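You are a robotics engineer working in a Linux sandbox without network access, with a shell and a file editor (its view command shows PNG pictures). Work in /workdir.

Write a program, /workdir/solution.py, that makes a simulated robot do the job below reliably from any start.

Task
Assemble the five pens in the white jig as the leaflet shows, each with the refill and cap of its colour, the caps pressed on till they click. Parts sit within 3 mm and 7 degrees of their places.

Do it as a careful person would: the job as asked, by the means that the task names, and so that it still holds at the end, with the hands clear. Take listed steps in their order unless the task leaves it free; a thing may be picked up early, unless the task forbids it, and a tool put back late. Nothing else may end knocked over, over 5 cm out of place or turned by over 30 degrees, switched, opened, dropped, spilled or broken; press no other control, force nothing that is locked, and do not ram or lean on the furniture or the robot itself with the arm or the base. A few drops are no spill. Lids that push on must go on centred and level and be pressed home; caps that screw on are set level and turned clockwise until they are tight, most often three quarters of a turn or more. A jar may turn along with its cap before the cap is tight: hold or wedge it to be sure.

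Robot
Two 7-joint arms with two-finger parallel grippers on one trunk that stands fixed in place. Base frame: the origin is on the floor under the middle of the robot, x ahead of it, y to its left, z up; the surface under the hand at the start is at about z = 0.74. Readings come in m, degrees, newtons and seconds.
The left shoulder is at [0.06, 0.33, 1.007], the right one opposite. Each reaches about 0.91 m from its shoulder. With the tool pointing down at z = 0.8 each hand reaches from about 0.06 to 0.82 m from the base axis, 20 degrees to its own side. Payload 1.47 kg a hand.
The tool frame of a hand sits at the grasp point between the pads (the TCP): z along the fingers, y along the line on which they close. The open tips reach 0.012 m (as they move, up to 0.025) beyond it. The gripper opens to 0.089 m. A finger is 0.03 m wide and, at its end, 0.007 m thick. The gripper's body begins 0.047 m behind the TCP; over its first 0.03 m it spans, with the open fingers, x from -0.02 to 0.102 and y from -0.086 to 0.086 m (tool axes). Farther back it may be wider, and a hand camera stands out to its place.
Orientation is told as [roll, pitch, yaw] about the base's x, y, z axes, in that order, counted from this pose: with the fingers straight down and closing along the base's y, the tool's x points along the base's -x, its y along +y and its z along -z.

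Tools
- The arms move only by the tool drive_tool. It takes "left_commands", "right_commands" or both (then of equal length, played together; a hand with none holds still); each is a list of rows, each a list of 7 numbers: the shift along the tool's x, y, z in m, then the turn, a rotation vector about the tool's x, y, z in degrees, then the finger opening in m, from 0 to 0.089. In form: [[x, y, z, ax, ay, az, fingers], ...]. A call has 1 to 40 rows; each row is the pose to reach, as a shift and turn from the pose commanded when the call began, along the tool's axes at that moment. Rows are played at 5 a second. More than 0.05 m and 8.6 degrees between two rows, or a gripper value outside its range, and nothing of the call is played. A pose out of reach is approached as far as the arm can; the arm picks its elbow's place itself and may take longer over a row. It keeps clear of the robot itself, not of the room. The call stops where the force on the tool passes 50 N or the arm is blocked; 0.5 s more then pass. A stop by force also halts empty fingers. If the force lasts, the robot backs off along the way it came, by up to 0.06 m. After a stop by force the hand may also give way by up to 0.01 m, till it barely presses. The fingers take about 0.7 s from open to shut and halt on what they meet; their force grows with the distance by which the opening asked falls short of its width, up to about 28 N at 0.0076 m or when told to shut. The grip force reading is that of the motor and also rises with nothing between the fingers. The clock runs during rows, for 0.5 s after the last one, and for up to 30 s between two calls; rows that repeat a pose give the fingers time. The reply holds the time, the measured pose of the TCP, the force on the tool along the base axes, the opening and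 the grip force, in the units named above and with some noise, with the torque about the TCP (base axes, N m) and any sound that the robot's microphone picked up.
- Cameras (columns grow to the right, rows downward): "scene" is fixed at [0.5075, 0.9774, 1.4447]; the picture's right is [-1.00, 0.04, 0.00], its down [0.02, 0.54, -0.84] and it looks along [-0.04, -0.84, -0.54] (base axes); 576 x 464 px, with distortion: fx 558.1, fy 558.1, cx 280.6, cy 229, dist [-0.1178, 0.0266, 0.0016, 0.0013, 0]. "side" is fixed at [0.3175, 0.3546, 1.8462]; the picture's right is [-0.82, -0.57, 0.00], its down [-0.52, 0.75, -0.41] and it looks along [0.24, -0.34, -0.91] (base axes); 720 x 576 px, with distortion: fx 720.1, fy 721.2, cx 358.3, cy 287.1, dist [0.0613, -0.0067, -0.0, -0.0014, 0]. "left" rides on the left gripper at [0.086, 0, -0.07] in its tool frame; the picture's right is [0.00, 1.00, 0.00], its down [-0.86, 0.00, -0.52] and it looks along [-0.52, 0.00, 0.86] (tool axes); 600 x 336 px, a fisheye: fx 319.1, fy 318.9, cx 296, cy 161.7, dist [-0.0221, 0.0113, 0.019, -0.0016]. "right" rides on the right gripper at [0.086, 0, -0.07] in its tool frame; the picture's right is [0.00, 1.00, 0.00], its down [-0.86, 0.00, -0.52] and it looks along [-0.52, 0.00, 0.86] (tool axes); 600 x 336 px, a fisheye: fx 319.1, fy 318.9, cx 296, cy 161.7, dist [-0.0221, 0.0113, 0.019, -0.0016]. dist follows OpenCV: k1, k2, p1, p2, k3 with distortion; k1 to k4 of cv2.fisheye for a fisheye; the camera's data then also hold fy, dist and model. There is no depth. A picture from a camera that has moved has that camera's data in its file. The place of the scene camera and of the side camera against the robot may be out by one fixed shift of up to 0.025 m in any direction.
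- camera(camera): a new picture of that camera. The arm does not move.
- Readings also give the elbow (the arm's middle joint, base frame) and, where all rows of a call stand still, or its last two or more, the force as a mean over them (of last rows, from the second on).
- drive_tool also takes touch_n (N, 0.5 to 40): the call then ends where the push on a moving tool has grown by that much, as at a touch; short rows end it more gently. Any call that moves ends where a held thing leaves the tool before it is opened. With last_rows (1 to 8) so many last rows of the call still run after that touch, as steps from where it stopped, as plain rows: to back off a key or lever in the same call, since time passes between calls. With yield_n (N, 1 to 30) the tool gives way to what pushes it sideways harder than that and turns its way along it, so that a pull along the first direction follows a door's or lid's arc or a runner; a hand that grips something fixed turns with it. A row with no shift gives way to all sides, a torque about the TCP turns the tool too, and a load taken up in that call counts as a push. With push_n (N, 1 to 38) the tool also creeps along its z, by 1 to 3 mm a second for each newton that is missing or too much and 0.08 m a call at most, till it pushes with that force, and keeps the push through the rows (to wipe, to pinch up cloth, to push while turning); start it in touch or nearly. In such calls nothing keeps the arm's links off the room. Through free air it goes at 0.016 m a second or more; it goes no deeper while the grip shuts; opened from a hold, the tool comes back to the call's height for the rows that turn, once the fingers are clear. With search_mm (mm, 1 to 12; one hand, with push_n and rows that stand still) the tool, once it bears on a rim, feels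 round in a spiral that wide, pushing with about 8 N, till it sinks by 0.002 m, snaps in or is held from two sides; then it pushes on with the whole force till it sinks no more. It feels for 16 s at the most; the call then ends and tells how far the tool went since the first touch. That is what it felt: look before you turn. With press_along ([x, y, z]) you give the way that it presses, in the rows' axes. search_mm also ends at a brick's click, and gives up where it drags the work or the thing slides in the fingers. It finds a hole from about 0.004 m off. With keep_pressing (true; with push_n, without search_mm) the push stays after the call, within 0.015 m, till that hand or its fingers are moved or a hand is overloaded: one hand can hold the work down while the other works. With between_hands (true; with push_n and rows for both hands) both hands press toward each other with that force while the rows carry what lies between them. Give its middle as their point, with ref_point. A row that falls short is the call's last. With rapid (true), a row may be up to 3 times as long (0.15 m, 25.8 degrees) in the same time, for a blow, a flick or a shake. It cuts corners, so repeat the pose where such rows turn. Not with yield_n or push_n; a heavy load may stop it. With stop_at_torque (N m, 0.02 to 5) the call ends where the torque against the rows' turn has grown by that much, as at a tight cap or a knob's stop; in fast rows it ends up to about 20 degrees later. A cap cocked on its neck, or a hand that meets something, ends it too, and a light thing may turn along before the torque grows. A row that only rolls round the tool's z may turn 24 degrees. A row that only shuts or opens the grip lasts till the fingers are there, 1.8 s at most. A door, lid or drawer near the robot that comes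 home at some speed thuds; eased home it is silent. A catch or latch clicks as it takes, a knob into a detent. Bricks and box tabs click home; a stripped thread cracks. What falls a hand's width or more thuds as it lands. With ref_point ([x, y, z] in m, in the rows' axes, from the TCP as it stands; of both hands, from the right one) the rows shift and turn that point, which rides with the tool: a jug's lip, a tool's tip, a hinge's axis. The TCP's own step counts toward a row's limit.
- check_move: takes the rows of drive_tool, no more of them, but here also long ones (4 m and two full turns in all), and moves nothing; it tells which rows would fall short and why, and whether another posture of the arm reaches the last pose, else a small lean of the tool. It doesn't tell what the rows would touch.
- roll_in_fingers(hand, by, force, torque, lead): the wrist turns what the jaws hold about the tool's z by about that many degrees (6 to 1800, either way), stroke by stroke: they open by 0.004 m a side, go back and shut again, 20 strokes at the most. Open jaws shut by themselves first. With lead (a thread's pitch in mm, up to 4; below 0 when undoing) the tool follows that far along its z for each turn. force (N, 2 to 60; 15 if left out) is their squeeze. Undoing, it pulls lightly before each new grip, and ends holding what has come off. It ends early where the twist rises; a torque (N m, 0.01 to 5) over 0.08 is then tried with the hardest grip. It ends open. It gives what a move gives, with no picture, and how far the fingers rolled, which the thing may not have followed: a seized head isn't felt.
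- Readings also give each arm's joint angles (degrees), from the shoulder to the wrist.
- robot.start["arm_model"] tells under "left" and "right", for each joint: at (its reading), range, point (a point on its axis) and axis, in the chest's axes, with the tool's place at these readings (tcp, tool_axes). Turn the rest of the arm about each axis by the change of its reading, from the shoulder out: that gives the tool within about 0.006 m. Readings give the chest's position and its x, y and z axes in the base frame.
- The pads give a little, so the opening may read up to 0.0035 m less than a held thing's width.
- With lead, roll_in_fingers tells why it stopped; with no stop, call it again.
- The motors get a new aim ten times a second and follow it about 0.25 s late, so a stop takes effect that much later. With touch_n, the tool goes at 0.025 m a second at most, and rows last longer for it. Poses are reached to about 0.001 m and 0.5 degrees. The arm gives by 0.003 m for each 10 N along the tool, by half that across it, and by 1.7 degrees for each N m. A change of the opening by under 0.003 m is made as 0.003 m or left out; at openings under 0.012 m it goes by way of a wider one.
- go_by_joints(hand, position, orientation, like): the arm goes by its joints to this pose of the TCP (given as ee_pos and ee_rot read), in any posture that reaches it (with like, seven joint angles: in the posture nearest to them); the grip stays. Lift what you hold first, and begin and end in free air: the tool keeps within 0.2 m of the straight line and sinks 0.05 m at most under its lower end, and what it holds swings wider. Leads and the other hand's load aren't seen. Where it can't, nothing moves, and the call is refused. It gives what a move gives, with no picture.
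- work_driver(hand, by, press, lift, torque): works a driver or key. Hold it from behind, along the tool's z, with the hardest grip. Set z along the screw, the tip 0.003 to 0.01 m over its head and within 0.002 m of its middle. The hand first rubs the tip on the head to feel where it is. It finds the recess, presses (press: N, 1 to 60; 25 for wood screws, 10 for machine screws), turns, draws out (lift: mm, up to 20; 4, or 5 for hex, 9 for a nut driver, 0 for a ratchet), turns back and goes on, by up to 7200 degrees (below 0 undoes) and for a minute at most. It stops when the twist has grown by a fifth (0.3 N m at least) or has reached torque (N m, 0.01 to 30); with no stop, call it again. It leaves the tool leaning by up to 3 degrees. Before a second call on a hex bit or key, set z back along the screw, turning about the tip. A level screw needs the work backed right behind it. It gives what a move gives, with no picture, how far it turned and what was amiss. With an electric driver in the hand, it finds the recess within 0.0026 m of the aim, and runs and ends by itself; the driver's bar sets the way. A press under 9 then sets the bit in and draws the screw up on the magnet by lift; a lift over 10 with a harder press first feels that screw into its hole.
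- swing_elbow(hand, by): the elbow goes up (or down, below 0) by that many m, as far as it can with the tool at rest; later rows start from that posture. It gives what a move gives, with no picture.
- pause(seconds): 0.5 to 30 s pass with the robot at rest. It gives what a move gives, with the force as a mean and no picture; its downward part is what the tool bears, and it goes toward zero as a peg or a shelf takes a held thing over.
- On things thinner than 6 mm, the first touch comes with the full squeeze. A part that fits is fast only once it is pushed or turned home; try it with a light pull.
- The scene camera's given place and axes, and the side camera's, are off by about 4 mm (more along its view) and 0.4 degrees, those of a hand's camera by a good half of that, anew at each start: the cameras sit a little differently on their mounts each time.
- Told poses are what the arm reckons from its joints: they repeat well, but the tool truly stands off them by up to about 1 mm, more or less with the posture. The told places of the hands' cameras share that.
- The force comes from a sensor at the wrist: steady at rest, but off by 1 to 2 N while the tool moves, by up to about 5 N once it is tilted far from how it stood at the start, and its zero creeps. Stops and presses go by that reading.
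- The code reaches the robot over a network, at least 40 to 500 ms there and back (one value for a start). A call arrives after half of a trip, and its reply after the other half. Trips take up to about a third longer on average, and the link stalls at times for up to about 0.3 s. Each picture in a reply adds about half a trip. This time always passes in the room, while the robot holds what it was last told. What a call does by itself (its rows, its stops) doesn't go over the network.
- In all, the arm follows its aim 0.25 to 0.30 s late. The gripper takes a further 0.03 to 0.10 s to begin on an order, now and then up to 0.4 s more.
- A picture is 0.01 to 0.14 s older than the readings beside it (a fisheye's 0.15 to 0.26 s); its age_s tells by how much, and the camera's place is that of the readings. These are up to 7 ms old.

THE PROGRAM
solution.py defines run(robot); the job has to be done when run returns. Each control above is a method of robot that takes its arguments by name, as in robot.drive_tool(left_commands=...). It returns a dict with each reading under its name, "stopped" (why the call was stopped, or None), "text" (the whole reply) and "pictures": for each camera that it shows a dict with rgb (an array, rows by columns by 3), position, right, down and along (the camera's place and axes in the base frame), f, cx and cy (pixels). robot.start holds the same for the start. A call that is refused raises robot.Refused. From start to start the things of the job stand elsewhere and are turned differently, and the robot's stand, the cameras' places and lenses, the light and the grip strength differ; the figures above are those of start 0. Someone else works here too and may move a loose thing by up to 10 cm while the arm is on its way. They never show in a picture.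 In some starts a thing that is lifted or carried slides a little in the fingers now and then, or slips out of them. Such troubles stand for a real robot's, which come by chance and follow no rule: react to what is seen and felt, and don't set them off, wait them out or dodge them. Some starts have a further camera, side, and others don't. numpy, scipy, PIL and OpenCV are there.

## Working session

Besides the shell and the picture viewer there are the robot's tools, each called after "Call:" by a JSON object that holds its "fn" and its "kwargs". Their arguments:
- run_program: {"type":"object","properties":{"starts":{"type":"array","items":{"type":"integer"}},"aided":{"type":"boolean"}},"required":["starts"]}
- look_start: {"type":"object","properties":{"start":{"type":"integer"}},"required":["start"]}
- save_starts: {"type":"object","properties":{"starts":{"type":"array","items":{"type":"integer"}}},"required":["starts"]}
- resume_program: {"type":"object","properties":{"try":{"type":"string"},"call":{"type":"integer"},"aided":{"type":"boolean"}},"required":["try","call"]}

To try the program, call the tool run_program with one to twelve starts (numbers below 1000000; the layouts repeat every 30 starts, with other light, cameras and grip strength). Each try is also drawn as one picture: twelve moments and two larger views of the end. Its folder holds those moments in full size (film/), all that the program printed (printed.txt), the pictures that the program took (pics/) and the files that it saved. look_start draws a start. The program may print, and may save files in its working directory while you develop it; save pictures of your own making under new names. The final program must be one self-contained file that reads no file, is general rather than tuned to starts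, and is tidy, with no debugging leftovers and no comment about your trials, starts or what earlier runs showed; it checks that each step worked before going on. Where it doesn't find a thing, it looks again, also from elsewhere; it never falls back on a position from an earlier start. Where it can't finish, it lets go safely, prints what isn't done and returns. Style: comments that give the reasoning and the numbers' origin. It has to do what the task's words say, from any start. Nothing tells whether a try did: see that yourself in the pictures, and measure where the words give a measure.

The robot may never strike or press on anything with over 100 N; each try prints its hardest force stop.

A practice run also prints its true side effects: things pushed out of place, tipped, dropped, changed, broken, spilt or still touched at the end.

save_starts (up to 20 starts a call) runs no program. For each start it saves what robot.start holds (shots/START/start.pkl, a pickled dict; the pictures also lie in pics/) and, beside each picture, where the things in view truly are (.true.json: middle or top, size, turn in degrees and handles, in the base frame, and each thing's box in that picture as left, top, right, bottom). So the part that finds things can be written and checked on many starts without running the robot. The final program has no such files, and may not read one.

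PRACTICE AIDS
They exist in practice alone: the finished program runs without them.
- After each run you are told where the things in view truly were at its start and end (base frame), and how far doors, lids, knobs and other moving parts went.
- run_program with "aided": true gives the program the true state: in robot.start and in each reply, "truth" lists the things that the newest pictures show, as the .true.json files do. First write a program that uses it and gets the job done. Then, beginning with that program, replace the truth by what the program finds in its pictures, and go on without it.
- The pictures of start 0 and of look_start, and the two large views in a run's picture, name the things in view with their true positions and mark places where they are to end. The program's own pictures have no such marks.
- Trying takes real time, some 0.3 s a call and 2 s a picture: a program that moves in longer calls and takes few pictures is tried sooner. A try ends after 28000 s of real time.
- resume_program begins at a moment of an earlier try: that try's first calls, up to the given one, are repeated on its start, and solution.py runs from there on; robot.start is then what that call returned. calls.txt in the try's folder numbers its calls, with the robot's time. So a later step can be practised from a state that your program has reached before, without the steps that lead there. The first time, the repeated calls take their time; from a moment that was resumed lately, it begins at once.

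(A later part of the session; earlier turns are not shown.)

```bash
cd /workdir && wc -l src/*.py && cat src/a_head.py src/b_vision.py
```

```text
   168 src/a_head.py
   233 src/b_vision.py
   321 src/c_things.py
   142 src/d_stray.py
   262 src/e_hand.py
   262 src/f_cell.py
   210 src/g_plan.py
   306 src/h_work.py
    99 src/z_dev.py
  2003 total
"""Assemble five pens in the white jig: barrels, refills, centre rings, caps.

Everything is found with the two hand cameras. Each camera is first calibrated
on the jig; after that the known shapes of the kit are fitted to the edges in
its pictures. A part is taken from its rack, looked at in the fingers, lowered
into its place by touch and looked at again. One that slips out of the fingers
is searched for and picked up where it lies. Lengths are in m and angles in
degrees, in the base frame unless said otherwise.
"""
import copy
import functools
import itertools
from collections import namedtuple

import cv2
import numpy as np
from scipy.optimize import least_squares, linear_sum_assignment
from scipy.spatial.transform import Rotation

MM = 0.001
AHEAD, LEFT, UP = np.eye(3)

# ---------------------------------------------------------------- the kit
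# Sizes are those of the kit, measured by triangulation and by touch.
TABLE = 0.740
PENS = 5
PITCH = 40 * MM                     # between neighbours, in the jig and in both racks
JIG_TOP = TABLE + 50 * MM
NECK_TOP = TABLE + 92 * MM          # of a barrel in the jig
REFILL_TOP = TABLE + 122 * MM       # of a refill in its barrel
PIVOT = TABLE + 22 * MM             # a pen rocks in its hole about this height, by up to 2 degrees
HOLE_RADIUS, DOT_RADIUS = 7.5 * MM, 6 * MM
DOT_OFFSET = 23.5 * MM              # from each hole to its colour dot
RACK_SIZE = (210 * MM, 100 * MM)

# A part is a stack of cylinders. Places on it count from its foot, which is its lower end in the pen.
Section = namedtuple("Section", "low high radius paint")
Kind = namedtuple("Kind", [
    "name", "length", "width", "sections",
    "stored", "side",               # in the rack: the height of the foot, the row's place across the rack
    "seated",                       # the height of the foot in the finished pen
    "entry",                        # the height of what it has to pass first on its way down
    "freed", "caught",              # the foot is lowered to the first height; from the second on it is safely in
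    "tips",                         # where the fingertips end when it is taken standing
    "station",                      # where they touch the table when it is taken lying
])


def sections(*rows):
    return tuple(Section(low * MM, high * MM, radius * MM, paint) for low, high, radius, paint in rows)


# The barrel drops its last few mm by itself, which leaves it free of side load.
BARREL = Kind("barrel", 86 * MM, 14 * MM,
              sections((18, 70, 6.8, "own"), (70, 85.7, 5.1, "brass"), (0, 18, 3, "chrome")),
              stored=TABLE + 6 * MM, side=26 * MM, seated=TABLE + 6 * MM, entry=JIG_TOP,
              freed=TABLE + 12 * MM, caught=TABLE + 30 * MM, tips=48 * MM, station=64 * MM)
# The barrel's bore narrows 28 mm below the neck. A refill that is pushed there
# may wedge, while a free one slides by; so it is let go above that step.
REFILL = Kind("refill", 98 * MM, 5.5 * MM, sections((11, 96.5, 2.7, "own"), (0, 11, 1.2, "chrome")),
              stored=TABLE + 6 * MM, side=-26 * MM, seated=TABLE + 24 * MM, entry=NECK_TOP,
              freed=NECK_TOP - 22 * MM, caught=NECK_TOP - 12 * MM, tips=72 * MM, station=55 * MM)
RING = Kind("ring", 8 * MM, 17 * MM, sections((0.5, 8, 8.2, "brass")),
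            stored=TABLE + 24 * MM, side=26 * MM, seated=TABLE + 76 * MM, entry=REFILL_TOP,
            freed=TABLE + 74 * MM, caught=TABLE + 82 * MM, tips=-6.5 * MM, station=4 * MM)
CAP = Kind("cap", 61 * MM, 14 * MM, sections((0, 54, 6.8, "own"), (54, 61, 5.5, "chrome")),
           stored=TABLE + 14 * MM, side=-26 * MM, seated=TABLE + 84 * MM, entry=REFILL_TOP,
           freed=TABLE + 82 * MM, caught=TABLE + 89 * MM, tips=22 * MM, station=24 * MM)
KINDS = (BARREL, REFILL, RING, CAP)     # in the leaflet's order

# A tint is the direction in RGB along which a surface stands out from grey surroundings.
DARK = -np.ones(3) / 3
BRASS = np.array([0.606, 0.170, -0.776])


class Trouble(Exception):
    """A step did not work out."""


# ---------------------------------------------------------------- geometry
def unit(vector):
    return vector / np.linalg.norm(vector, axis=-1, keepdims=True)


def level(point, height):
    return np.array([point[0], point[1], height])


def heading(vector):
    return np.degrees(np.arctan2(vector[1], vector[0]))


def wrap(angle):
    return (angle + 180) % 360 - 180


def turn(yaw):
    """The rotation about the vertical by this angle."""
    cos, sin = np.cos(np.radians(yaw)), np.sin(np.radians(yaw))
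    return np.array([[cos, -sin, 0.0], [sin, cos, 0.0], [0.0, 0.0, 1.0]])


def across(axis):
    """Two directions at right angles to an axis, or to each of several."""
    first = unit(np.cross(axis, [0.01, 0.003, 1]))
    return first, np.cross(axis, first)


def tool_axes(roll, pitch, yaw):
    """The tool's axes, as columns, for an orientation as the robot tells it."""
    return Rotation.from_euler("xyz", [roll, pitch, yaw], degrees=True).as_matrix() @ np.diag([-1.0, 1, -1])


class Pose(namedtuple("Pose", "position pitch yaw")):
    """A pose of the tool in which the fingers close on a level line. The yaw counts whole turns too."""

    @property
    def axes(self):
        return tool_axes(0, self.pitch, self.yaw)

    def at(self, position):
        return self._replace(position=position)

    def at_height(self, height):
        return self.at(level(self.position, height))


def crossing(start, change, low, high):
    """From which share to which share of its way a ray lies between two bounds."""
    return np.sort([(low - start) / (change + 1e-12), (high - start) / (change + 1e-12)], axis=0)


SHORT_OF = 0.995                    # sight lines end just short of a point, so that its own surface spares it


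class Cylinder(namedtuple("Cylinder", "foot axis low high radius")):
    def distance(self, points):
        along = (points - self.foot) @ self.axis
        aside = np.linalg.norm(points - self.foot - along[:, None] * self.axis, axis=1)
        return np.max([aside - self.radius, self.low - along, along - self.high], axis=0)

    def hides(self, eye, points):
        ray = points - eye
        start, rise = (eye - self.foot) @ self.axis, ray @ self.axis
        first, last = np.clip(crossing(start, rise, self.low, self.high), 0, SHORT_OF)
        origin, flat = eye - self.foot - start * self.axis, ray - rise[:, None] * self.axis
        nearest = np.clip(-(flat @ origin) / ((flat ** 2).sum(axis=1) + 1e-12), first, last)
        return (first < last) & (np.linalg.norm(origin + nearest[:, None] * flat, axis=1) < self.radius + 0.5 * MM)


class Block(namedtuple("Block", "middle yaw size")):
    """An upright box, given by the middle of its top."""

    def distance(self, points):
        local = (points - self.middle) @ turn(self.yaw)
        return np.maximum((np.abs(local[:, :2]) - np.array(self.size) / 2).max(axis=1), local[:, 2])

    def hides(self, eye, points):
        half = np.array(self.size) / 2
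        first, last = crossing((eye - self.middle) @ turn(self.yaw), (points - eye) @ turn(self.yaw),
                               np.append(-half, -1), np.append(half, 0))
        return np.maximum(first.max(axis=1), 0) < np.minimum(last.min(axis=1), SHORT_OF)


def solids_of(things):
    return {key: solid for thing in things for key, solid in thing.solids().items()}


# ---------------------------------------------------------------- pictures and edges
FINGERTIP = 24.8 * MM               # beyond the TCP, at the small openings used here
PAD = 15 * MM                       # half the width of a finger
WIDE = 0.089                        # the full opening
SEEN = 0.45                         # a thing is there if this share of its outline is found

# A finger as boxes in the tool frame, in mm: half width in x, y from the pad's face, z.
FINGER_BOXES = ((15.5, (0, 8), (-15, 25.5)), (11, (0, 15), (-20, 17.5)),
                (17, (1, 22), (-50, -13)), (15, (10, 55), (-70, -28)))

# An outline is a line of points on the edge of a convex thing whose middle is `inside`.
Outline = namedtuple("Outline", "view points inside tint solid")


def ramp(value, none, full):
    return np.clip((value - none) / (full - none), 0, 1)


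def chroma(colour):
    """A colour without its brightness; near 0 for black and grey."""
    grey = colour.mean(axis=-1, keepdims=True)
    return (colour - grey) / (grey + 25)


class View:
    """A picture of a hand's fisheye camera, with the hand's pose at that time."""

    def __init__(self, picture, hand):
        self.raw = cv2.GaussianBlur(picture["rgb"].astype(np.float32), (0, 0), 0.8)
        self.gain = hand.gain
        self.position, self.axes, self.opening = hand.position, hand.axes, hand.opening
        self.focal = np.array([picture["f"], picture.get("fy", picture["f"])])
        self.centre = np.array([picture["cx"], picture["cy"]])
        self.dist = np.asarray(picture["dist"], float)
        left, _, right = np.linalg.svd([picture["right"], picture["down"], picture["along"]])
        self.told = picture["position"] + hand.offset, left @ right
        self.place(hand.mount)
        self.free = self.finger_mask()

    def place(self, mount):
        """Correct the told camera pose by a shift and a rotation vector in its own axes."""
        eye, frame = self.told
        self.eye = eye + mount[:3] @ frame
        self.frame = Rotation.from_rotvec(mount[3:], degrees=True).as_matrix().T @ frame

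    def mounted(self, mount):
        other = copy.copy(self)
        other.place(mount)
        return other

    def project(self, points):
        local = (points - self.eye) @ self.frame.T
        radius = np.hypot(local[..., 0], local[..., 1]) + 1e-12
        angle = np.arctan2(radius, local[..., 2])
        square, k = np.minimum(angle, 1.3) ** 2, self.dist
        angle = angle * (1 + square * (k[0] + square * (k[1] + square * (k[2] + square * k[3]))))
        return local[..., :2] * (angle / radius)[..., None] * self.focal + self.centre

    def finger_mask(self):
        """1 where the picture shows neither the fingers nor its own border."""
        mask = np.zeros(self.raw.shape[:2], np.uint8)
        mask[2:-2, 2:-2] = 1
        for side, (half, across, along) in itertools.product((-1, 1), FINGER_BOXES):
            corners = np.array(list(itertools.product((-half, half), across, along))) * MM
            corners[:, 1] = side * (corners[:, 1] + self.opening / 2)
            corners[:, 2] -= 12 * MM * (self.opening / WIDE) ** 3      # open fingers draw back
            pixels = self.project(self.position + corners @ self.axes.T)
            cv2.fillConvexPoly(mask, cv2.convexHull(np.round(pixels).astype(np.int32)), 0)
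        return mask

    @staticmethod
    def lookup(image, pixels, method=cv2.INTER_LINEAR):
        count = pixels.size // 2    # OpenCV wants them as a picture of moderate width
        grid = np.zeros((count // 256 + 1, 256, 2), np.float32)
        grid.reshape(-1, 2)[:count] = pixels.reshape(-1, 2)
        values = cv2.remap(image, grid, None, method).reshape(-1, *image.shape[2:])
        return values[:count].reshape(pixels.shape[:-1] + image.shape[2:])

    def colours(self, pixels):
        return self.lookup(self.raw, pixels) * self.gain

    def shows(self, pixels):
        return self.lookup(self.free, pixels, cv2.INTER_NEAREST) > 0

    def sees(self, points, things):
        """Which points lie in the picture with none of the things in front."""
        seen = self.shows(self.project(points))
        for solid in solids_of(things).values():
            seen[seen] = ~solid.hides(self.eye, points[seen])
        return seen

    def likeness(self, tint):
        """For each pixel, from 0 to 1, how much it looks like a matt surface of this tint."""
        colours = self.raw * self.gain
        grey, colour = colours.mean(axis=2), chroma(colours)
        if tint is DARK:            # black is under half as bright as whatever it lies on
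            ground = cv2.morphologyEx(grey, cv2.MORPH_CLOSE, np.ones((35, 35)))
            like = ramp(grey / (ground + 1), 0.6, 0.45) * ramp(np.linalg.norm(colour, axis=2), 0.3, 0.2)
        else:
            # Grey stays under a strength of 0.04; green falls to 0.1 in the shade or seen at a glance.
            # The nearest hues, brass and orange, lie 18 degrees apart. Blur ends at half the strength nearby.
            strength = colour @ tint
            hue = np.degrees(np.arctan2(np.linalg.norm(np.cross(colour, tint), axis=2) - 0.02, strength))
            nearby = cv2.dilate(np.maximum(strength, 0.05), np.ones((5, 5)))
            like = ramp(strength, 0.05, 0.11) * ramp(hue, 13, 7) * ramp(strength / nearby, 0.25, 0.45)
        return np.float32(like * self.free)

    def plan(self, height, middle, half, step):
        """The picture as a map of a level plane: its points, colours and where they are seen."""
        ticks = np.arange(-half, half, step)
        x, y = np.meshgrid(middle[0] + ticks, middle[1] + ticks, indexing="ij")
        points = np.stack([x, y, np.full_like(x, height)], -1)
        pixels = self.project(points)
        return points, self.colours(pixels), self.shows(pixels)


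class Edges:
    """The points of some outlines that no thing hides, with their outward normals in the pictures."""

    def __init__(self, outlines, things=()):
        self.views = list({id(line.view): line.view for line in outlines}.values())
        counts = [len(line.points) for line in outlines]
        groups = np.repeat([self.views.index(line.view) for line in outlines], counts)
        points = np.vstack([line.points for line in outlines])
        normals, self.keep = [], []
        for line in outlines:
            pixels = line.view.project(line.points)
            along = np.gradient(pixels, axis=0)
            normal = along[:, ::-1] * [1, -1] / (np.linalg.norm(along, axis=1)[:, None] + 1e-9)
            normal *= np.sign(np.mean(np.sum(normal * (pixels - line.view.project(line.inside)), axis=1)))
            normals.append(normal)
            self.keep.extend(line.view.shows(pixels + 2.5 * normal) & line.view.shows(pixels - 2.5 * normal))
        self.keep = np.array(self.keep)
        for key, solid in solids_of(things).items():
            foreign = np.repeat([line.solid != key for line in outlines], counts)
            for index, view in enumerate(self.views):
                rows = foreign & self.keep & (groups == index)
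                self.keep[rows] = ~solid.hides(view.eye, points[rows])
        self.groups, self.normals = groups[self.keep], np.vstack(normals)[self.keep]
        self.tints = np.repeat([line.tint for line in outlines], counts, axis=0)[self.keep]
        self.pixels = self.locate(outlines)

    def locate(self, outlines):
        return np.vstack([line.view.project(line.points) for line in outlines])[self.keep]

    def fall(self, pixels):
        """How much each point's tint falls off across the outline, at places (points, tries, 2)."""
        result = np.zeros(pixels.shape[:2])
        for index, view in enumerate(self.views):
            rows = self.groups == index
            if rows.any():
                inner, outer = (pixels[rows] + side * 1.25 * self.normals[rows, None] for side in (-1, 1))
                change = np.einsum("ntc,nc->nt", view.colours(inner) - view.colours(outer), self.tints[rows])
                result[rows] = change * (view.shows(inner) & view.shows(outer))
        return result

    def measure(self, reach):
        """The way to the strongest edge along each normal, in pixels, and its weight."""
        steps = np.arange(-reach - 1, reach + 1.01, 0.25)
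        fall = self.fall(self.pixels[:, None] + steps[:, None] * self.normals[:, None])
        best = fall.argmax(axis=1)
        strength = fall.max(axis=1)
        peak = np.maximum(fall - 0.7 * strength[:, None], 1e-9) * (np.abs(steps - steps[best, None]) <= 2)
        offset = peak @ steps / peak.sum(axis=1)
        # Grain makes falls of up to about 4 grey levels; 15 is a clear edge.
        return offset, ramp(strength, 4, 15) * (np.abs(steps[best]) <= reach)

    def support(self):
        """The share of the points that have an edge within 1.2 pixels."""
        if len(self.pixels) < 8:
            return 0.0
        offset, weight = self.measure(2.0)
        return float(np.mean(np.minimum(2 * weight, 1) * (np.abs(offset) < 1.2)))


def fit(trace, spread, search=True):
    """Find the values, about 0 +- spread, at which a model lies on the pictures' edges.

    A random search that narrows down on the sum of the edges' strengths finds
    the right edges; robust least squares on their distances then refines it.
    trace(values) gives the model's outlines and the things that may hide them.
    Returns the values and the share of the outlines that was found.
    """
    spread = np.asarray(spread, float)
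    random = np.random.default_rng(0)

    def linearise(at):
        edges = Edges(*trace(at * spread))
        slopes = [(edges.locate(trace((at + 0.01 * step) * spread)[0]) - edges.pixels) / 0.01
                  for step in np.eye(len(at))]
        return edges, np.stack(slopes, axis=-1)

    at = np.zeros(len(spread))
    for width in (1.0, 0.4, 0.15) if search else ():
        edges, slopes = linearise(at)
        if len(edges.pixels) < 8:
            return at * spread, 0.0
        tries = np.vstack([0 * at, width * random.normal(size=(1500, len(at)))])
        fall = edges.fall(edges.pixels[:, None] + np.einsum("npk,tk->ntp", slopes, tries))
        score = np.tanh(fall / 15).mean(axis=0) - 0.01 * ((at + tries) ** 2).sum(axis=1)
        at = at + tries[score.argmax()]
    for reach in (3.0, 2.0, 2.0):
        edges, slopes = linearise(at)
        if len(edges.pixels) < 8:
            return at * spread, 0.0
        offset, weight = edges.measure(reach)
        across = np.einsum("np,npk->nk", edges.normals, slopes)
        step = np.zeros(len(at))
        for _ in range(6):
            trust = weight / (1 + ((offset - across @ step) / (0.3 * reach)) ** 2)
            step = np.linalg.solve((across.T * trust) @ across + np.eye(len(at)), (across.T * trust) @ offset - at)
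        at = at + step
    return at * spread, Edges(*trace(at * spread)).support()


def sweep(points, response, inside, outside, yaws, count):
    """The best few (x, y, yaw) for a pattern of spots on a map: high response inside, low outside."""
    step = points[1, 0, 0] - points[0, 0, 0]
    half = int(np.linalg.norm(np.vstack([inside, outside]), axis=1).max() / step) + 1
    scores = []
    for yaw in yaws:
        kernel = np.zeros((2 * half + 1, 2 * half + 1), np.float32)
        for spots, weight in ((inside, 1 / len(inside)), (outside, -1 / len(outside))):
            cells = np.round(spots @ turn(yaw)[:2, :2].T / step).astype(int) + half
            np.add.at(kernel, tuple(cells.T), weight)
        scores.append(cv2.filter2D(response.astype(np.float32), -1, kernel, borderType=cv2.BORDER_CONSTANT))
    best, turns = np.max(scores, axis=0), np.argmax(scores, axis=0)
    for _ in range(count):
        cell = np.unravel_index(best.argmax(), best.shape)
        yield points[cell][0], points[cell][1], yaws[turns[cell]]
        best[np.linalg.norm(points - points[cell], axis=-1) < 0.03] = -np.inf
```

```bash
cd /workdir && cat src/e_hand.py
```

```text
# ---------------------------------------------------------------- the hands
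SHOULDER = np.array([0.06, 0.33, 1.007])            # the left one; the right one lies opposite
PARK = np.array([0.36, 0.40, 1.06])                 # where its hand waits, clear of the other arm
READY = np.array([0.50, 0.15, 1.06])                # here the upper arm stands upright, far from any wall
WINDING = 165                                       # the last joint may go this far each way; it ends at 175 degrees
# From the arm model: the wrist's centre lies 0.247 m behind the TCP and 0.076 m
# toward the shoulder, and the stretched arm holds it 0.649 m from the shoulder.
WRIST_BACK, WRIST_ASIDE, REACH = 0.247, 0.076, 0.632
CAMERA = np.array([0.086, 0, -0.07])                # in the tool frame
STEEP = 35                          # a tool that leans more than this brings the wrist near to straight
CLEAR = TABLE + 0.195               # with the TCP this high the fingertips pass 25 mm over a finished pen
OVERHEAD = TABLE + 0.24             # and here a part may swing in the fingers, too


@functools.lru_cache
def hand_points(opening):
    """Points on the hull of a hand, in the tool frame. The space between the fingers counts as filled."""
    half = opening / 2 / MM
    # Each piece is a run of cross sections in mm: (least x, greatest x, half width in y, z).
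    pads = (-15, 15, half + 7, 24.8), (-15, 15, half + 7, -15)
    fingers = (-9, 9, half + 13, 12.5), (-9, 9, half + 13, -14), (-13, 13, half + 53, -39)
    body = (-22, 22, 55, -47), (-55, 40, 50, -85), (-55, 45, 45, -220)
    camera = (70, 104, 18, -55), (35, 104, 18, -100)
    points = []
    for piece, step in ((pads, 5), (fingers, 6), (body, 10), (camera, 8)):
        def spaced(first, last):
            return np.linspace(first, last, int(np.abs(np.subtract(last, first)).max() / step) + 2)

        for low, high, side, z in np.vstack([spaced(*pair) for pair in zip(piece, piece[1:])]):
            points += [(x, y, z) for x in spaced(low, high) for y in spaced(-side, side)
                       if x in (low, high) or abs(y) == side or z == piece[0][3]]
    return np.array(points) * MM


def room(pose, opening, solids):
    """The hand's distance from each of some solids in this pose."""
    points = pose.position + hand_points(opening) @ pose.axes.T
    return np.array([solid.distance(points).min() for solid in solids])


def lowest(pose):
    """The height of the hand's lowest point in this pose."""
    return (pose.position + hand_points(0) @ pose.axes.T)[:, 2].min()


def between(start, stops, step):
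    """Poses on straight lines through some stops, close enough to be rows of one call."""
    path = []
    for stop in stops:
        swing = np.hypot(stop.pitch - start.pitch, stop.yaw - start.yaw)
        count = int(max(np.linalg.norm(stop.position - start.position) / step, swing / 7.5)) + 1
        path += [Pose(*(a + share * (b - a) for a, b in zip(start, stop))) for share in np.arange(1, count + 1) / count]
        start = stop
    return path


class Link:
    """The calls to the robot, with its latest readings."""

    def __init__(self, robot):
        self.robot, self.reading = robot, robot.start
        self.clicks = 0

    def call(self, control, **arguments):
        try:
            self.reading = getattr(self.robot, control)(**arguments)
        except self.robot.Refused as refusal:
            raise Trouble(f"{control} was refused: {refusal}") from refusal
        self.clicks += "snap" in str(self.reading.get("heard"))
        return self.reading["stopped"]

    def picture(self, camera):
        return self.robot.camera(camera=camera)["pictures"][camera]


class Hand:
    """One arm with its gripper and camera."""

    def __init__(self, link, name):
        self.link, self.name = link, name
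        self.side = 1 if name == "left" else -1
        self.shoulder = SHOULDER * [1, self.side, 1]
        self.asked, self.yaw, self.parked = WIDE, 0.0, False
        self.held = None
        self.mount, self.gain = np.zeros(6), None
        self.offset = np.zeros(3)   # the two arms' reckonings differ by a millimetre or two

    # ---- readings

    def read(self, what):
        return self.link.reading[f"{self.name}_{what}"]

    @property
    def position(self):
        return self.read("ee_pos") + self.offset

    @property
    def axes(self):
        return tool_axes(*self.read("ee_rot"))

    @property
    def pose(self):
        roll, pitch, yaw = self.read("ee_rot")
        return Pose(self.position, pitch, self.yaw + wrap(yaw - self.yaw))

    @property
    def opening(self):
        return self.read("opening")

    @property
    def load(self):
        """The force with which the work pushes the tool up."""
        return self.read("contact_force")[2]

    @property
    def askew(self):
        """Whether the upper arm has rolled so far that the shoulder's joints may run into their ends."""
        return abs(self.read("joint angles")[2]) > 80

    def look(self):
        view = View(self.link.picture(self.name), self)
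        if self.gain is None:       # the grey table fills most of a first, wide view
            self.gain = view.gain = 110 / np.median(view.raw[view.free > 0], axis=0)
        return view

    # ---- what the arm can do

    def bearing(self, point):
        return heading(point - self.shoulder)

    def facing(self, point, twist, pitch=0):
        """A pose at this point, or as near as the arm reaches, with its yaw counted from the arm's bearing."""
        return self.within_reach(Pose(point, pitch, self.bearing(point) + twist))

    def stretch(self, pose):
        """How far the wrist's centre lies from the shoulder in this pose."""
        along = pose.axes[:, 2]
        way = pose.position - WRIST_BACK * along - self.shoulder
        return np.linalg.norm(way - WRIST_ASIDE * unit(way - (way @ along) * along))

    def within_reach(self, pose):
        """The pose, drawn toward the shoulder as far as need be."""
        inward = unit(level(self.shoulder - pose.position, 0))
        while self.stretch(pose) > REACH + 10 * MM:
            pose = pose.at(pose.position + 2 * MM * inward)
        return pose

    def unwound(self, pose):
        """The pose, turned back as far as the last joint needs it."""
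        middle = self.bearing(pose.position) - 180
        return pose._replace(yaw=np.clip(pose.yaw, middle - WINDING, middle + WINDING))

    def strain(self, pose, lift):
        """How awkward a pose is for the arm, which has to rise from it by so much."""
        beyond = self.stretch(pose.at(pose.position + lift * UP)) - REACH
        # The last joint is in its middle at a twist of -180 degrees. Past its ends the elbow has to swing.
        twist = pose.yaw - self.bearing(pose.position)
        wound = abs(twist + 180) - WINDING
        # Leaning far and straight outward, the tool would come in line with the forearm.
        in_line = abs(pose.pitch) > STEEP and abs(wrap(twist + 180 * (pose.pitch > 0))) < 20
        if beyond > 10 * MM or wound > 20 or in_line:
            return np.inf
        return max(beyond, 0) / MM * 5 + max(wound, 0) * 0.3 + abs(twist + 18) * 0.02

    # ---- moving

    def drive(self, rows, **guards):
        rows = [[float(value) for value in (*row, self.asked)] for row in rows]
        stopped = self.link.call("drive_tool", **{f"{self.name}_commands": rows}, **guards)
        self.yaw, self.parked = self.pose.yaw, False
        if self.held and self.opening < self.held.kind.width / 2:
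            part, self.held = self.held, None
            part.foot = self.position
            raise Trouble(f"{part} has slipped out of the fingers")
        return stopped

    def row(self, pose):
        """The row that leads from the present pose to this one."""
        return [*self.axes.T @ (pose.position - self.position),
                *Rotation.from_matrix(self.axes.T @ pose.axes).as_rotvec(degrees=True)]

    def follow(self, stops, step=40 * MM, **guards):
        """Go through these poses. Returns why it stopped, if it did."""
        path = between(self.pose, stops, step)
        # A row is a turn from the call's start, so one call has to stay under half a turn.
        batch = 22 if np.ptp([pose.yaw for pose in path]) > 150 else 32
        for start in range(0, len(path), batch):
            rows = [self.row(pose) for pose in path[start:start + batch]]
            rows += [rows[-1]] * 2  # the arm follows late, and the pictures later still
            # The first row also makes up for a lag or a roll, and may be too long for one.
            count = int(max(np.linalg.norm(rows[0][:3]) / 0.048, np.linalg.norm(rows[0][3:]) / 8.4)) + 1
            rows[:1] = np.linspace(np.zeros(6), rows[0], count + 1)[1:]
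            stopped = self.drive(rows[:40], **guards)
            if stopped:
                return stopped
        return None

    def miss(self, goal):
        """How far the tool is off a pose, in units of the arm's accuracy of 1 mm and 0.5 degrees."""
        row = self.row(goal)
        return max(np.linalg.norm(row[:3]) / MM, np.linalg.norm(row[3:]) / 0.5)

    def go(self, goal, via=(), step=40 * MM):
        """Move through free air, and check the arrival."""
        stopped = self.follow([*via, goal], step)
        for _ in range(2):
            if not stopped and self.miss(goal) > 2:
                stopped = self.follow([goal], step)
        if stopped or self.miss(goal) > 6:
            raise Trouble(f"the {self.name} hand did not reach {goal.position.round(3)}: {stopped}")

    def rise(self, height, step=20 * MM):
        """Straight up as far as the arm reaches, if the TCP is lower."""
        if self.position[2] < height - 2 * MM:
            path = between(self.pose, [self.pose.at_height(height)], step - 3 * MM)
            self.follow([self.within_reach(pose) for pose in path], 45 * MM)

    def tuck(self):
        """Raise an elbow that has drifted outward, where a wall may stand; in normal work it stays within 0.4 m."""
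        if abs(self.read("elbow")[1]) > 0.42:
            self.link.call("swing_elbow", hand=self.name, by=0.3)

    def travel(self, goal, height=CLEAR, via=(), opening=None):
        """Up to this height, across by way of some poses, and down to the goal."""
        if self.parked or self.askew and not self.held:
            self.straighten(READY)
        steep = max(abs(self.pose.pitch), abs(goal.pitch)) > STEEP
        height = max(height, OVERHEAD * steep)
        self.rise(height)
        self.tuck()
        self.asked = opening if opening is not None else self.asked
        high = [pose.at_height(max(height, pose.position[2])) for pose in (self.pose, *map(self.unwound, via), goal)]
        if steep:                   # turning upright keeps the wrist bent the same way all along
            high = [pose._replace(pitch=0) for pose in high] + high[-1:]
        self.go(goal, [self.within_reach(pose) for pose in high[1 - steep:]], 30 * MM if self.held else 40 * MM)

    def grip(self, opening):
        self.held, self.asked = None, opening
        self.drive([[0] * 6])

    def straighten(self, place):
        """Go by the joints to a place high up, with the elbow up and the last joint wound as the plans expect."""
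        self.rise(1.0)
        self.tuck()
        place = place * [1, self.side, 1]
        bearing = float(self.bearing(place))
        joints = [-self.side * bearing, -20, 0, 125, 0, 80, self.side * 155]
        stopped = self.link.call("go_by_joints", hand=self.name, position=place.tolist(),
                                 orientation=[0, 0, bearing - 25], like=joints)
        if stopped:
            raise Trouble(f"the {self.name} arm was {stopped}")
        self.yaw, self.parked = bearing - 25, False

    def park(self):
        """Get out of the other hand's way."""
        if not self.parked:
            if self.askew:          # on the direct way the elbow would sweep far out
                self.straighten(READY)
            self.straighten(PARK)
            self.parked = True
```

```bash
cd /workdir && cat src/g_plan.py
```

```text
# ---------------------------------------------------------------- how to take hold
GAP = 10 * MM                       # the fingers open this much wider than a part
HOVER = 25 * MM                     # a part is carried this far above what it has to pass
OPEN_TABLE = -0.16                  # from the jig's holes, about halfway to the table's edge
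SLANT = 45                          # the most that the tool may lean before its camera or wrist comes too low


class Hold(namedtuple("Hold", "foot axis station")):
    """How a part lies in the fingers: its foot and axis in the tool frame, and where on it the pads are."""

    @property
    def lean(self):
        """How far the tool has to lean outward for the part to be upright."""
        return np.degrees(np.arctan2(-self.axis[0], -self.axis[2]))

    def carrying(self, foot, yaw):
        """The tool's pose that holds the part upright with its foot at this place."""
        pose = Pose(foot, -self.lean, yaw)
        return pose.at(foot - pose.axes @ self.foot)

    def taking(self, part, yaw):
        """The tool's pose that gets this hold on the part where it is."""
        ahead, _, up = UP if part.upright else part.axis @ turn(yaw)
        pose = Pose(part.foot, wrap(np.degrees(np.arctan2(ahead, up)) - self.lean), yaw)
        return pose.at(part.at(self.station) - pose.axes @ (self.foot + self.station * self.axis))


def end_hold(kind, lean, tips, aside=0.0):
    """From its top end: the part so far aside of the middle of the pads, which reach down to tips."""
    axis = tool_axes(0, -lean, 0).T @ UP
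    station = (max(tips, 0) + min(kind.length, tips + 2 * PAD)) / 2
    # The corner of the pad on the camera's side is the hand's lowest point.
    depth = (station - tips + np.array([PAD - aside, 0, FINGERTIP]) @ axis) / axis[2]
    return Hold(np.array([aside, 0, depth]) - station * axis, axis, station)


def cross_hold(kind, lean, station):
    """From its side: the lowest corners of the pads just reach the table that the part lies on."""
    axis = tool_axes(0, -lean, 0).T @ UP
    below = np.sign(lean) * np.cross(LEFT, axis)
    corner = np.array([PAD * np.sign(below[0].round(3)), 0, FINGERTIP])
    return Hold(corner - (kind.width / 2 + 0.5 * MM) * below - station * axis, axis, station)


def grips(part):
    """The ways to hold a part as (price, hold, gap). Prices weigh against strain and crowding."""
    kind = part.kind
    holds = [(0.4 * lean, end_hold(kind, lean, kind.tips)) for lean in range(0, STEEP, 4)]
    if part.state != LOOSE:
        return [(price, hold, GAP) for price, hold in holds]
    # On bare ground, or in a crowd, the fingertips cannot go so far down. Beside
    # a wall, or in a leaning tool, only a corner of the pads gets at the part.
    shallow, corner = max(kind.length - 12 * MM, MM), PAD - 5 * MM
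    holds += [(5, end_hold(kind, 0, shallow)), (8, end_hold(kind, 0, shallow, -corner))]
    holds += [(8 + 0.4 * lean, end_hold(kind, lean, shallow, corner)) for lean in range(0, STEEP, 4)]
    if not part.upright:
        holds.append((10, cross_hold(kind, SLANT, kind.station)))
        # With any other hold the part cannot be stood upright, and has to be laid down anew first.
        low, high = kind.sections[0][:2]
        stations = np.linspace(low, high, 7)[1:-1]
        for side, tilt, station in itertools.product((1, -1), range(-SLANT, SLANT + 1, 15), stations):
            price = 30 + 0.1 * abs(tilt) + 0.15 * abs(station - kind.length / 2) / MM
            if side * (90 + tilt) != SLANT:
                holds.append((price, cross_hold(kind, side * (90 + tilt), station)))
    return sorted([(price + extra, hold, gap) for price, hold in holds for extra, gap in ((0, GAP), (6, GAP / 2))],
                  key=lambda grip: grip[0])


def easiest(hand, poses, lift, opening, solids):
    """The pose with the least strain for the arm and the most room for the hand, as (cost, pose)."""
    best = np.inf, None
    for strain, pose in sorted(((hand.strain(pose, lift), pose) for pose in poses), key=lambda pair: pair[0]):
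        if strain >= best[0]:
            break
        # Fingertips may just touch what a part lies on. Otherwise 4 mm of room are safe, and 8 welcome.
        gaps = room(pose.at(pose.position + 3 * MM * UP), opening, solids) / MM
        if gaps.min() > 1.5 and lowest(pose) > TABLE - 2 * MM and abs(pose.pitch) < SLANT + 5:
            cost = strain + np.sum(8 * np.maximum(4 - gaps, 0) + 0.5 * np.maximum(8 - gaps, 0))
            best = min(best, (cost, pose), key=lambda pair: pair[0])
    return best


Plan = namedtuple("Plan", "cost hand hold gap take put")     # take, put: yaws; put is None for laying down
Stroke = namedtuple("Stroke", "hand first last sink")        # sink: how far it goes on below the first touch
ASIDE = np.array([0, 6, -6, 11, -11, 14, -14]) * MM          # beside a wall only a finger's edge gets at a part
ALL_ROUND = np.arange(-420, 100, 5)
TURNS = np.array([-720, -360, 0])


class Planner(Cell):
    """Chooses hands, holds and yaws."""

    def skyline(self):
        """The height at which a part's foot is carried."""
        return HOVER + max([JIG_TOP] + [thing.top[2] for thing in self.things() if isinstance(thing, Part)])

    def yaws(self, part):
        """The choices of yaw as (price, yaws for taking, yaws for setting)."""
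        if part.kind is CAP and part.state == STORED:
            # The clip points along the rack, and has to point away from the dot. Both yaws
            # are thus off by the same angle; past 25 degrees the clip would meet a pad.
            return [(0.1 * abs(off), part.rack.yaw + off + TURNS, self.jig.yaw + off + TURNS)
                    for off in sorted(range(-25, 26, 5), key=abs)]
        if part.state == SET:       # a cap that is turned with its pen, by a quarter turn at the most
            stroke = np.clip(wrap(self.jig.yaw - part.clip), -90, 90)
            return [(200 * max(abs(np.sin(np.radians(yaw - part.clip))) - 0.4, 0), [yaw], [yaw + stroke])
                    for yaw in ALL_ROUND]
        return [(0, ALL_ROUND if part.upright else heading(part.axis) + np.arange(-540, 181, 180), ALL_ROUND)]

    def plan(self, part):
        """The best way to take the part from where it is, and to set it if that hold allows."""
        kind, seat, high = part.kind, self.seat(part), self.skyline()
        at_part, at_seat = self.obstacles(part.middle, part), self.obstacles(seat, part)
        freed = level(seat, min(kind.freed, kind.entry))
        random = np.random.default_rng(part.misses)
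        best = Plan(np.inf, *[None] * 5)
        for (price, hold, gap), hand, (extra, takes, puts) in itertools.product(
                grips(part), self.hands, self.yaws(part)):
            # Each rack has its hand. After a miss, chance brings other holds into play.
            own = self.racks[hand] is part.rack if part.state == STORED else not hand.parked
            cost = price + extra + (0 if own else 20 if part.state == STORED else 3) + 5 * part.misses * random.random()
            if cost >= best.cost:
                continue
            trouble, take = easiest(hand, [hold.taking(part, yaw) for yaw in takes], high - part.foot[2],
                                    kind.width + gap, at_part)
            cost, put = cost + trouble, None
            if cost < best.cost and -1 < hold.lean < SLANT + 1:
                trouble, put = easiest(hand, [hold.carrying(freed, yaw) for yaw in puts], high - freed[2],
                                       kind.width + GAP, at_seat)
                cost += trouble
            if cost < best.cost:
                best = Plan(cost, hand, hold, gap, take.yaw, put and put.yaw)
        return best

    def outward(self, part, solids, ways):
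        """Level shifts along these headings that bring a fallen part nearer to free table, the best first."""
        line, open_table = part.at(np.linspace(0, part.kind.length, 12)), self.jig.at(OPEN_TABLE, 0, TABLE)

        def gaps(shift):
            return np.min([solid.distance(line + shift) for solid in solids], axis=0)

        def worth(shift):
            """50 mm from all else a part is free."""
            return (np.minimum(gaps(shift), 50 * MM).mean() - 0.03 * np.linalg.norm(shift)
                    - 0.1 * np.linalg.norm(part.middle + shift - open_table))

        # The part may graze what it touches already, but must not be driven into anything.
        shifts, tight, present = [], min(gaps(0 * UP).min(), part.kind.width / 2) - MM, worth(0 * UP)
        for way in ways:
            steps = np.outer(np.cumsum(np.arange(4, 20)) * MM, turn(way)[:, 0])
            shifts += itertools.takewhile(lambda shift: gaps(shift).min() > tight, steps)
        return sorted((shift for shift in shifts if worth(shift) > present + MM), key=worth, reverse=True)

    def stroke(self, tips, crossing, shift, sink, solids):
        """A free way for the shut fingertips from this point by this shift, with their width along crossing."""
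        ways = [(hand, Pose(tips + FINGERTIP * UP, 0, yaw))
                for hand in self.hands for yaw in heading(crossing) + np.arange(-540, 181, 180)]
        for hand, first in sorted(ways, key=lambda way: way[0].strain(way[1], HOVER) + 3 * way[0].parked):
            path = between(first, [first.at(first.position + shift)], 10 * MM)
            if all(easiest(hand, [pose], HOVER, 0, solids)[1] for pose in [first, *path[::-1]]):
                return Stroke(hand, first, path[-1], sink)
        return None

    def pushing(self, part):
        """How to push a fallen part along with the back of a finger."""
        solids = self.obstacles(part.middle, part)
        walls = {round(heading(part.axis)), *(solid.yaw for solid in solids if isinstance(solid, Block))}
        # It keeps its course only if pushed within 25 degrees of lengthwise or crosswise.
        ways = [wall + quarter for wall in walls for quarter in range(0, 360, 90)
                if not 0.42 < abs(part.axis @ turn(wall + quarter)[:, 0]) < 0.9]
        for shift, aside in itertools.product(self.outward(part, solids, ways), ASIDE):
            ahead, left, _ = turn(heading(shift)).T
            along = part.axis @ ahead
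            aim = part.foot if part.upright or along > 0.5 else part.top if along < -0.5 else part.middle
            tips = aim + aside * left - part.bulge * UP
            while room(Pose(tips + (FINGERTIP + 3 * MM) * UP, 0, heading(left)), 0, part.solids().values()).min() < MM:
                tips = tips - MM * ahead
            stroke = self.stroke(tips - 2 * MM * ahead, left, shift + 3 * MM * ahead, -MM, solids)
            if stroke:
                return stroke
        return None

    def rolling(self, part):
        """How to roll a fallen part along under the fingertips, which press on it with about 3 N."""
        solids, kind, side = self.obstacles(part.middle, part), part.kind, across(part.axis)[0]
        # Only the thickest section gives a hold. Its middle comes first, and other places after misses.
        shares = np.roll([0.5, 0.3, 0.7, 0.1, 0.9], -(part.misses // 3))
        stations = [kind.length] if part.upright else np.interp(shares, (0, 1), kind.sections[0][:2])
        starts = [(aside, part.at(station) + part.bulge * UP + aside * side) for aside in ASIDE for station in stations]
        starts = [(aside, tips) for aside, tips in starts if self.stroke(tips, side, 0 * UP, 0, solids)]
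        ways = heading(side) + np.arange(0, 360, 10)
        for shift, (aside, tips) in itertools.product(self.outward(part, solids, ways), starts):
            roll = shift @ side     # what rolls goes half as far as the fingertips, and falls back under them
            if abs(aside + roll) < max(PAD - 3 * MM, abs(aside) + 0.1 * MM):
                stroke = self.stroke(tips, side, shift + roll * side, 2.5 * MM, solids)
                if stroke:
                    return stroke
        return None

    def over(self, hand, point):
        """The easiest pose with the middle between the fingertips at this point."""
        for lean in range(0, STEEP, 4):
            poses = [Pose(point, -lean, yaw) for yaw in ALL_ROUND]
            poses = [pose.at(point - FINGERTIP * pose.axes[:, 2]) for pose in poses]
            cost, pose = easiest(hand, poses, HOVER, 0, self.obstacles(point))
            if cost < 10:
                return pose
        raise Trouble(f"the {hand.name} hand cannot get over {point.round(3)}")
```

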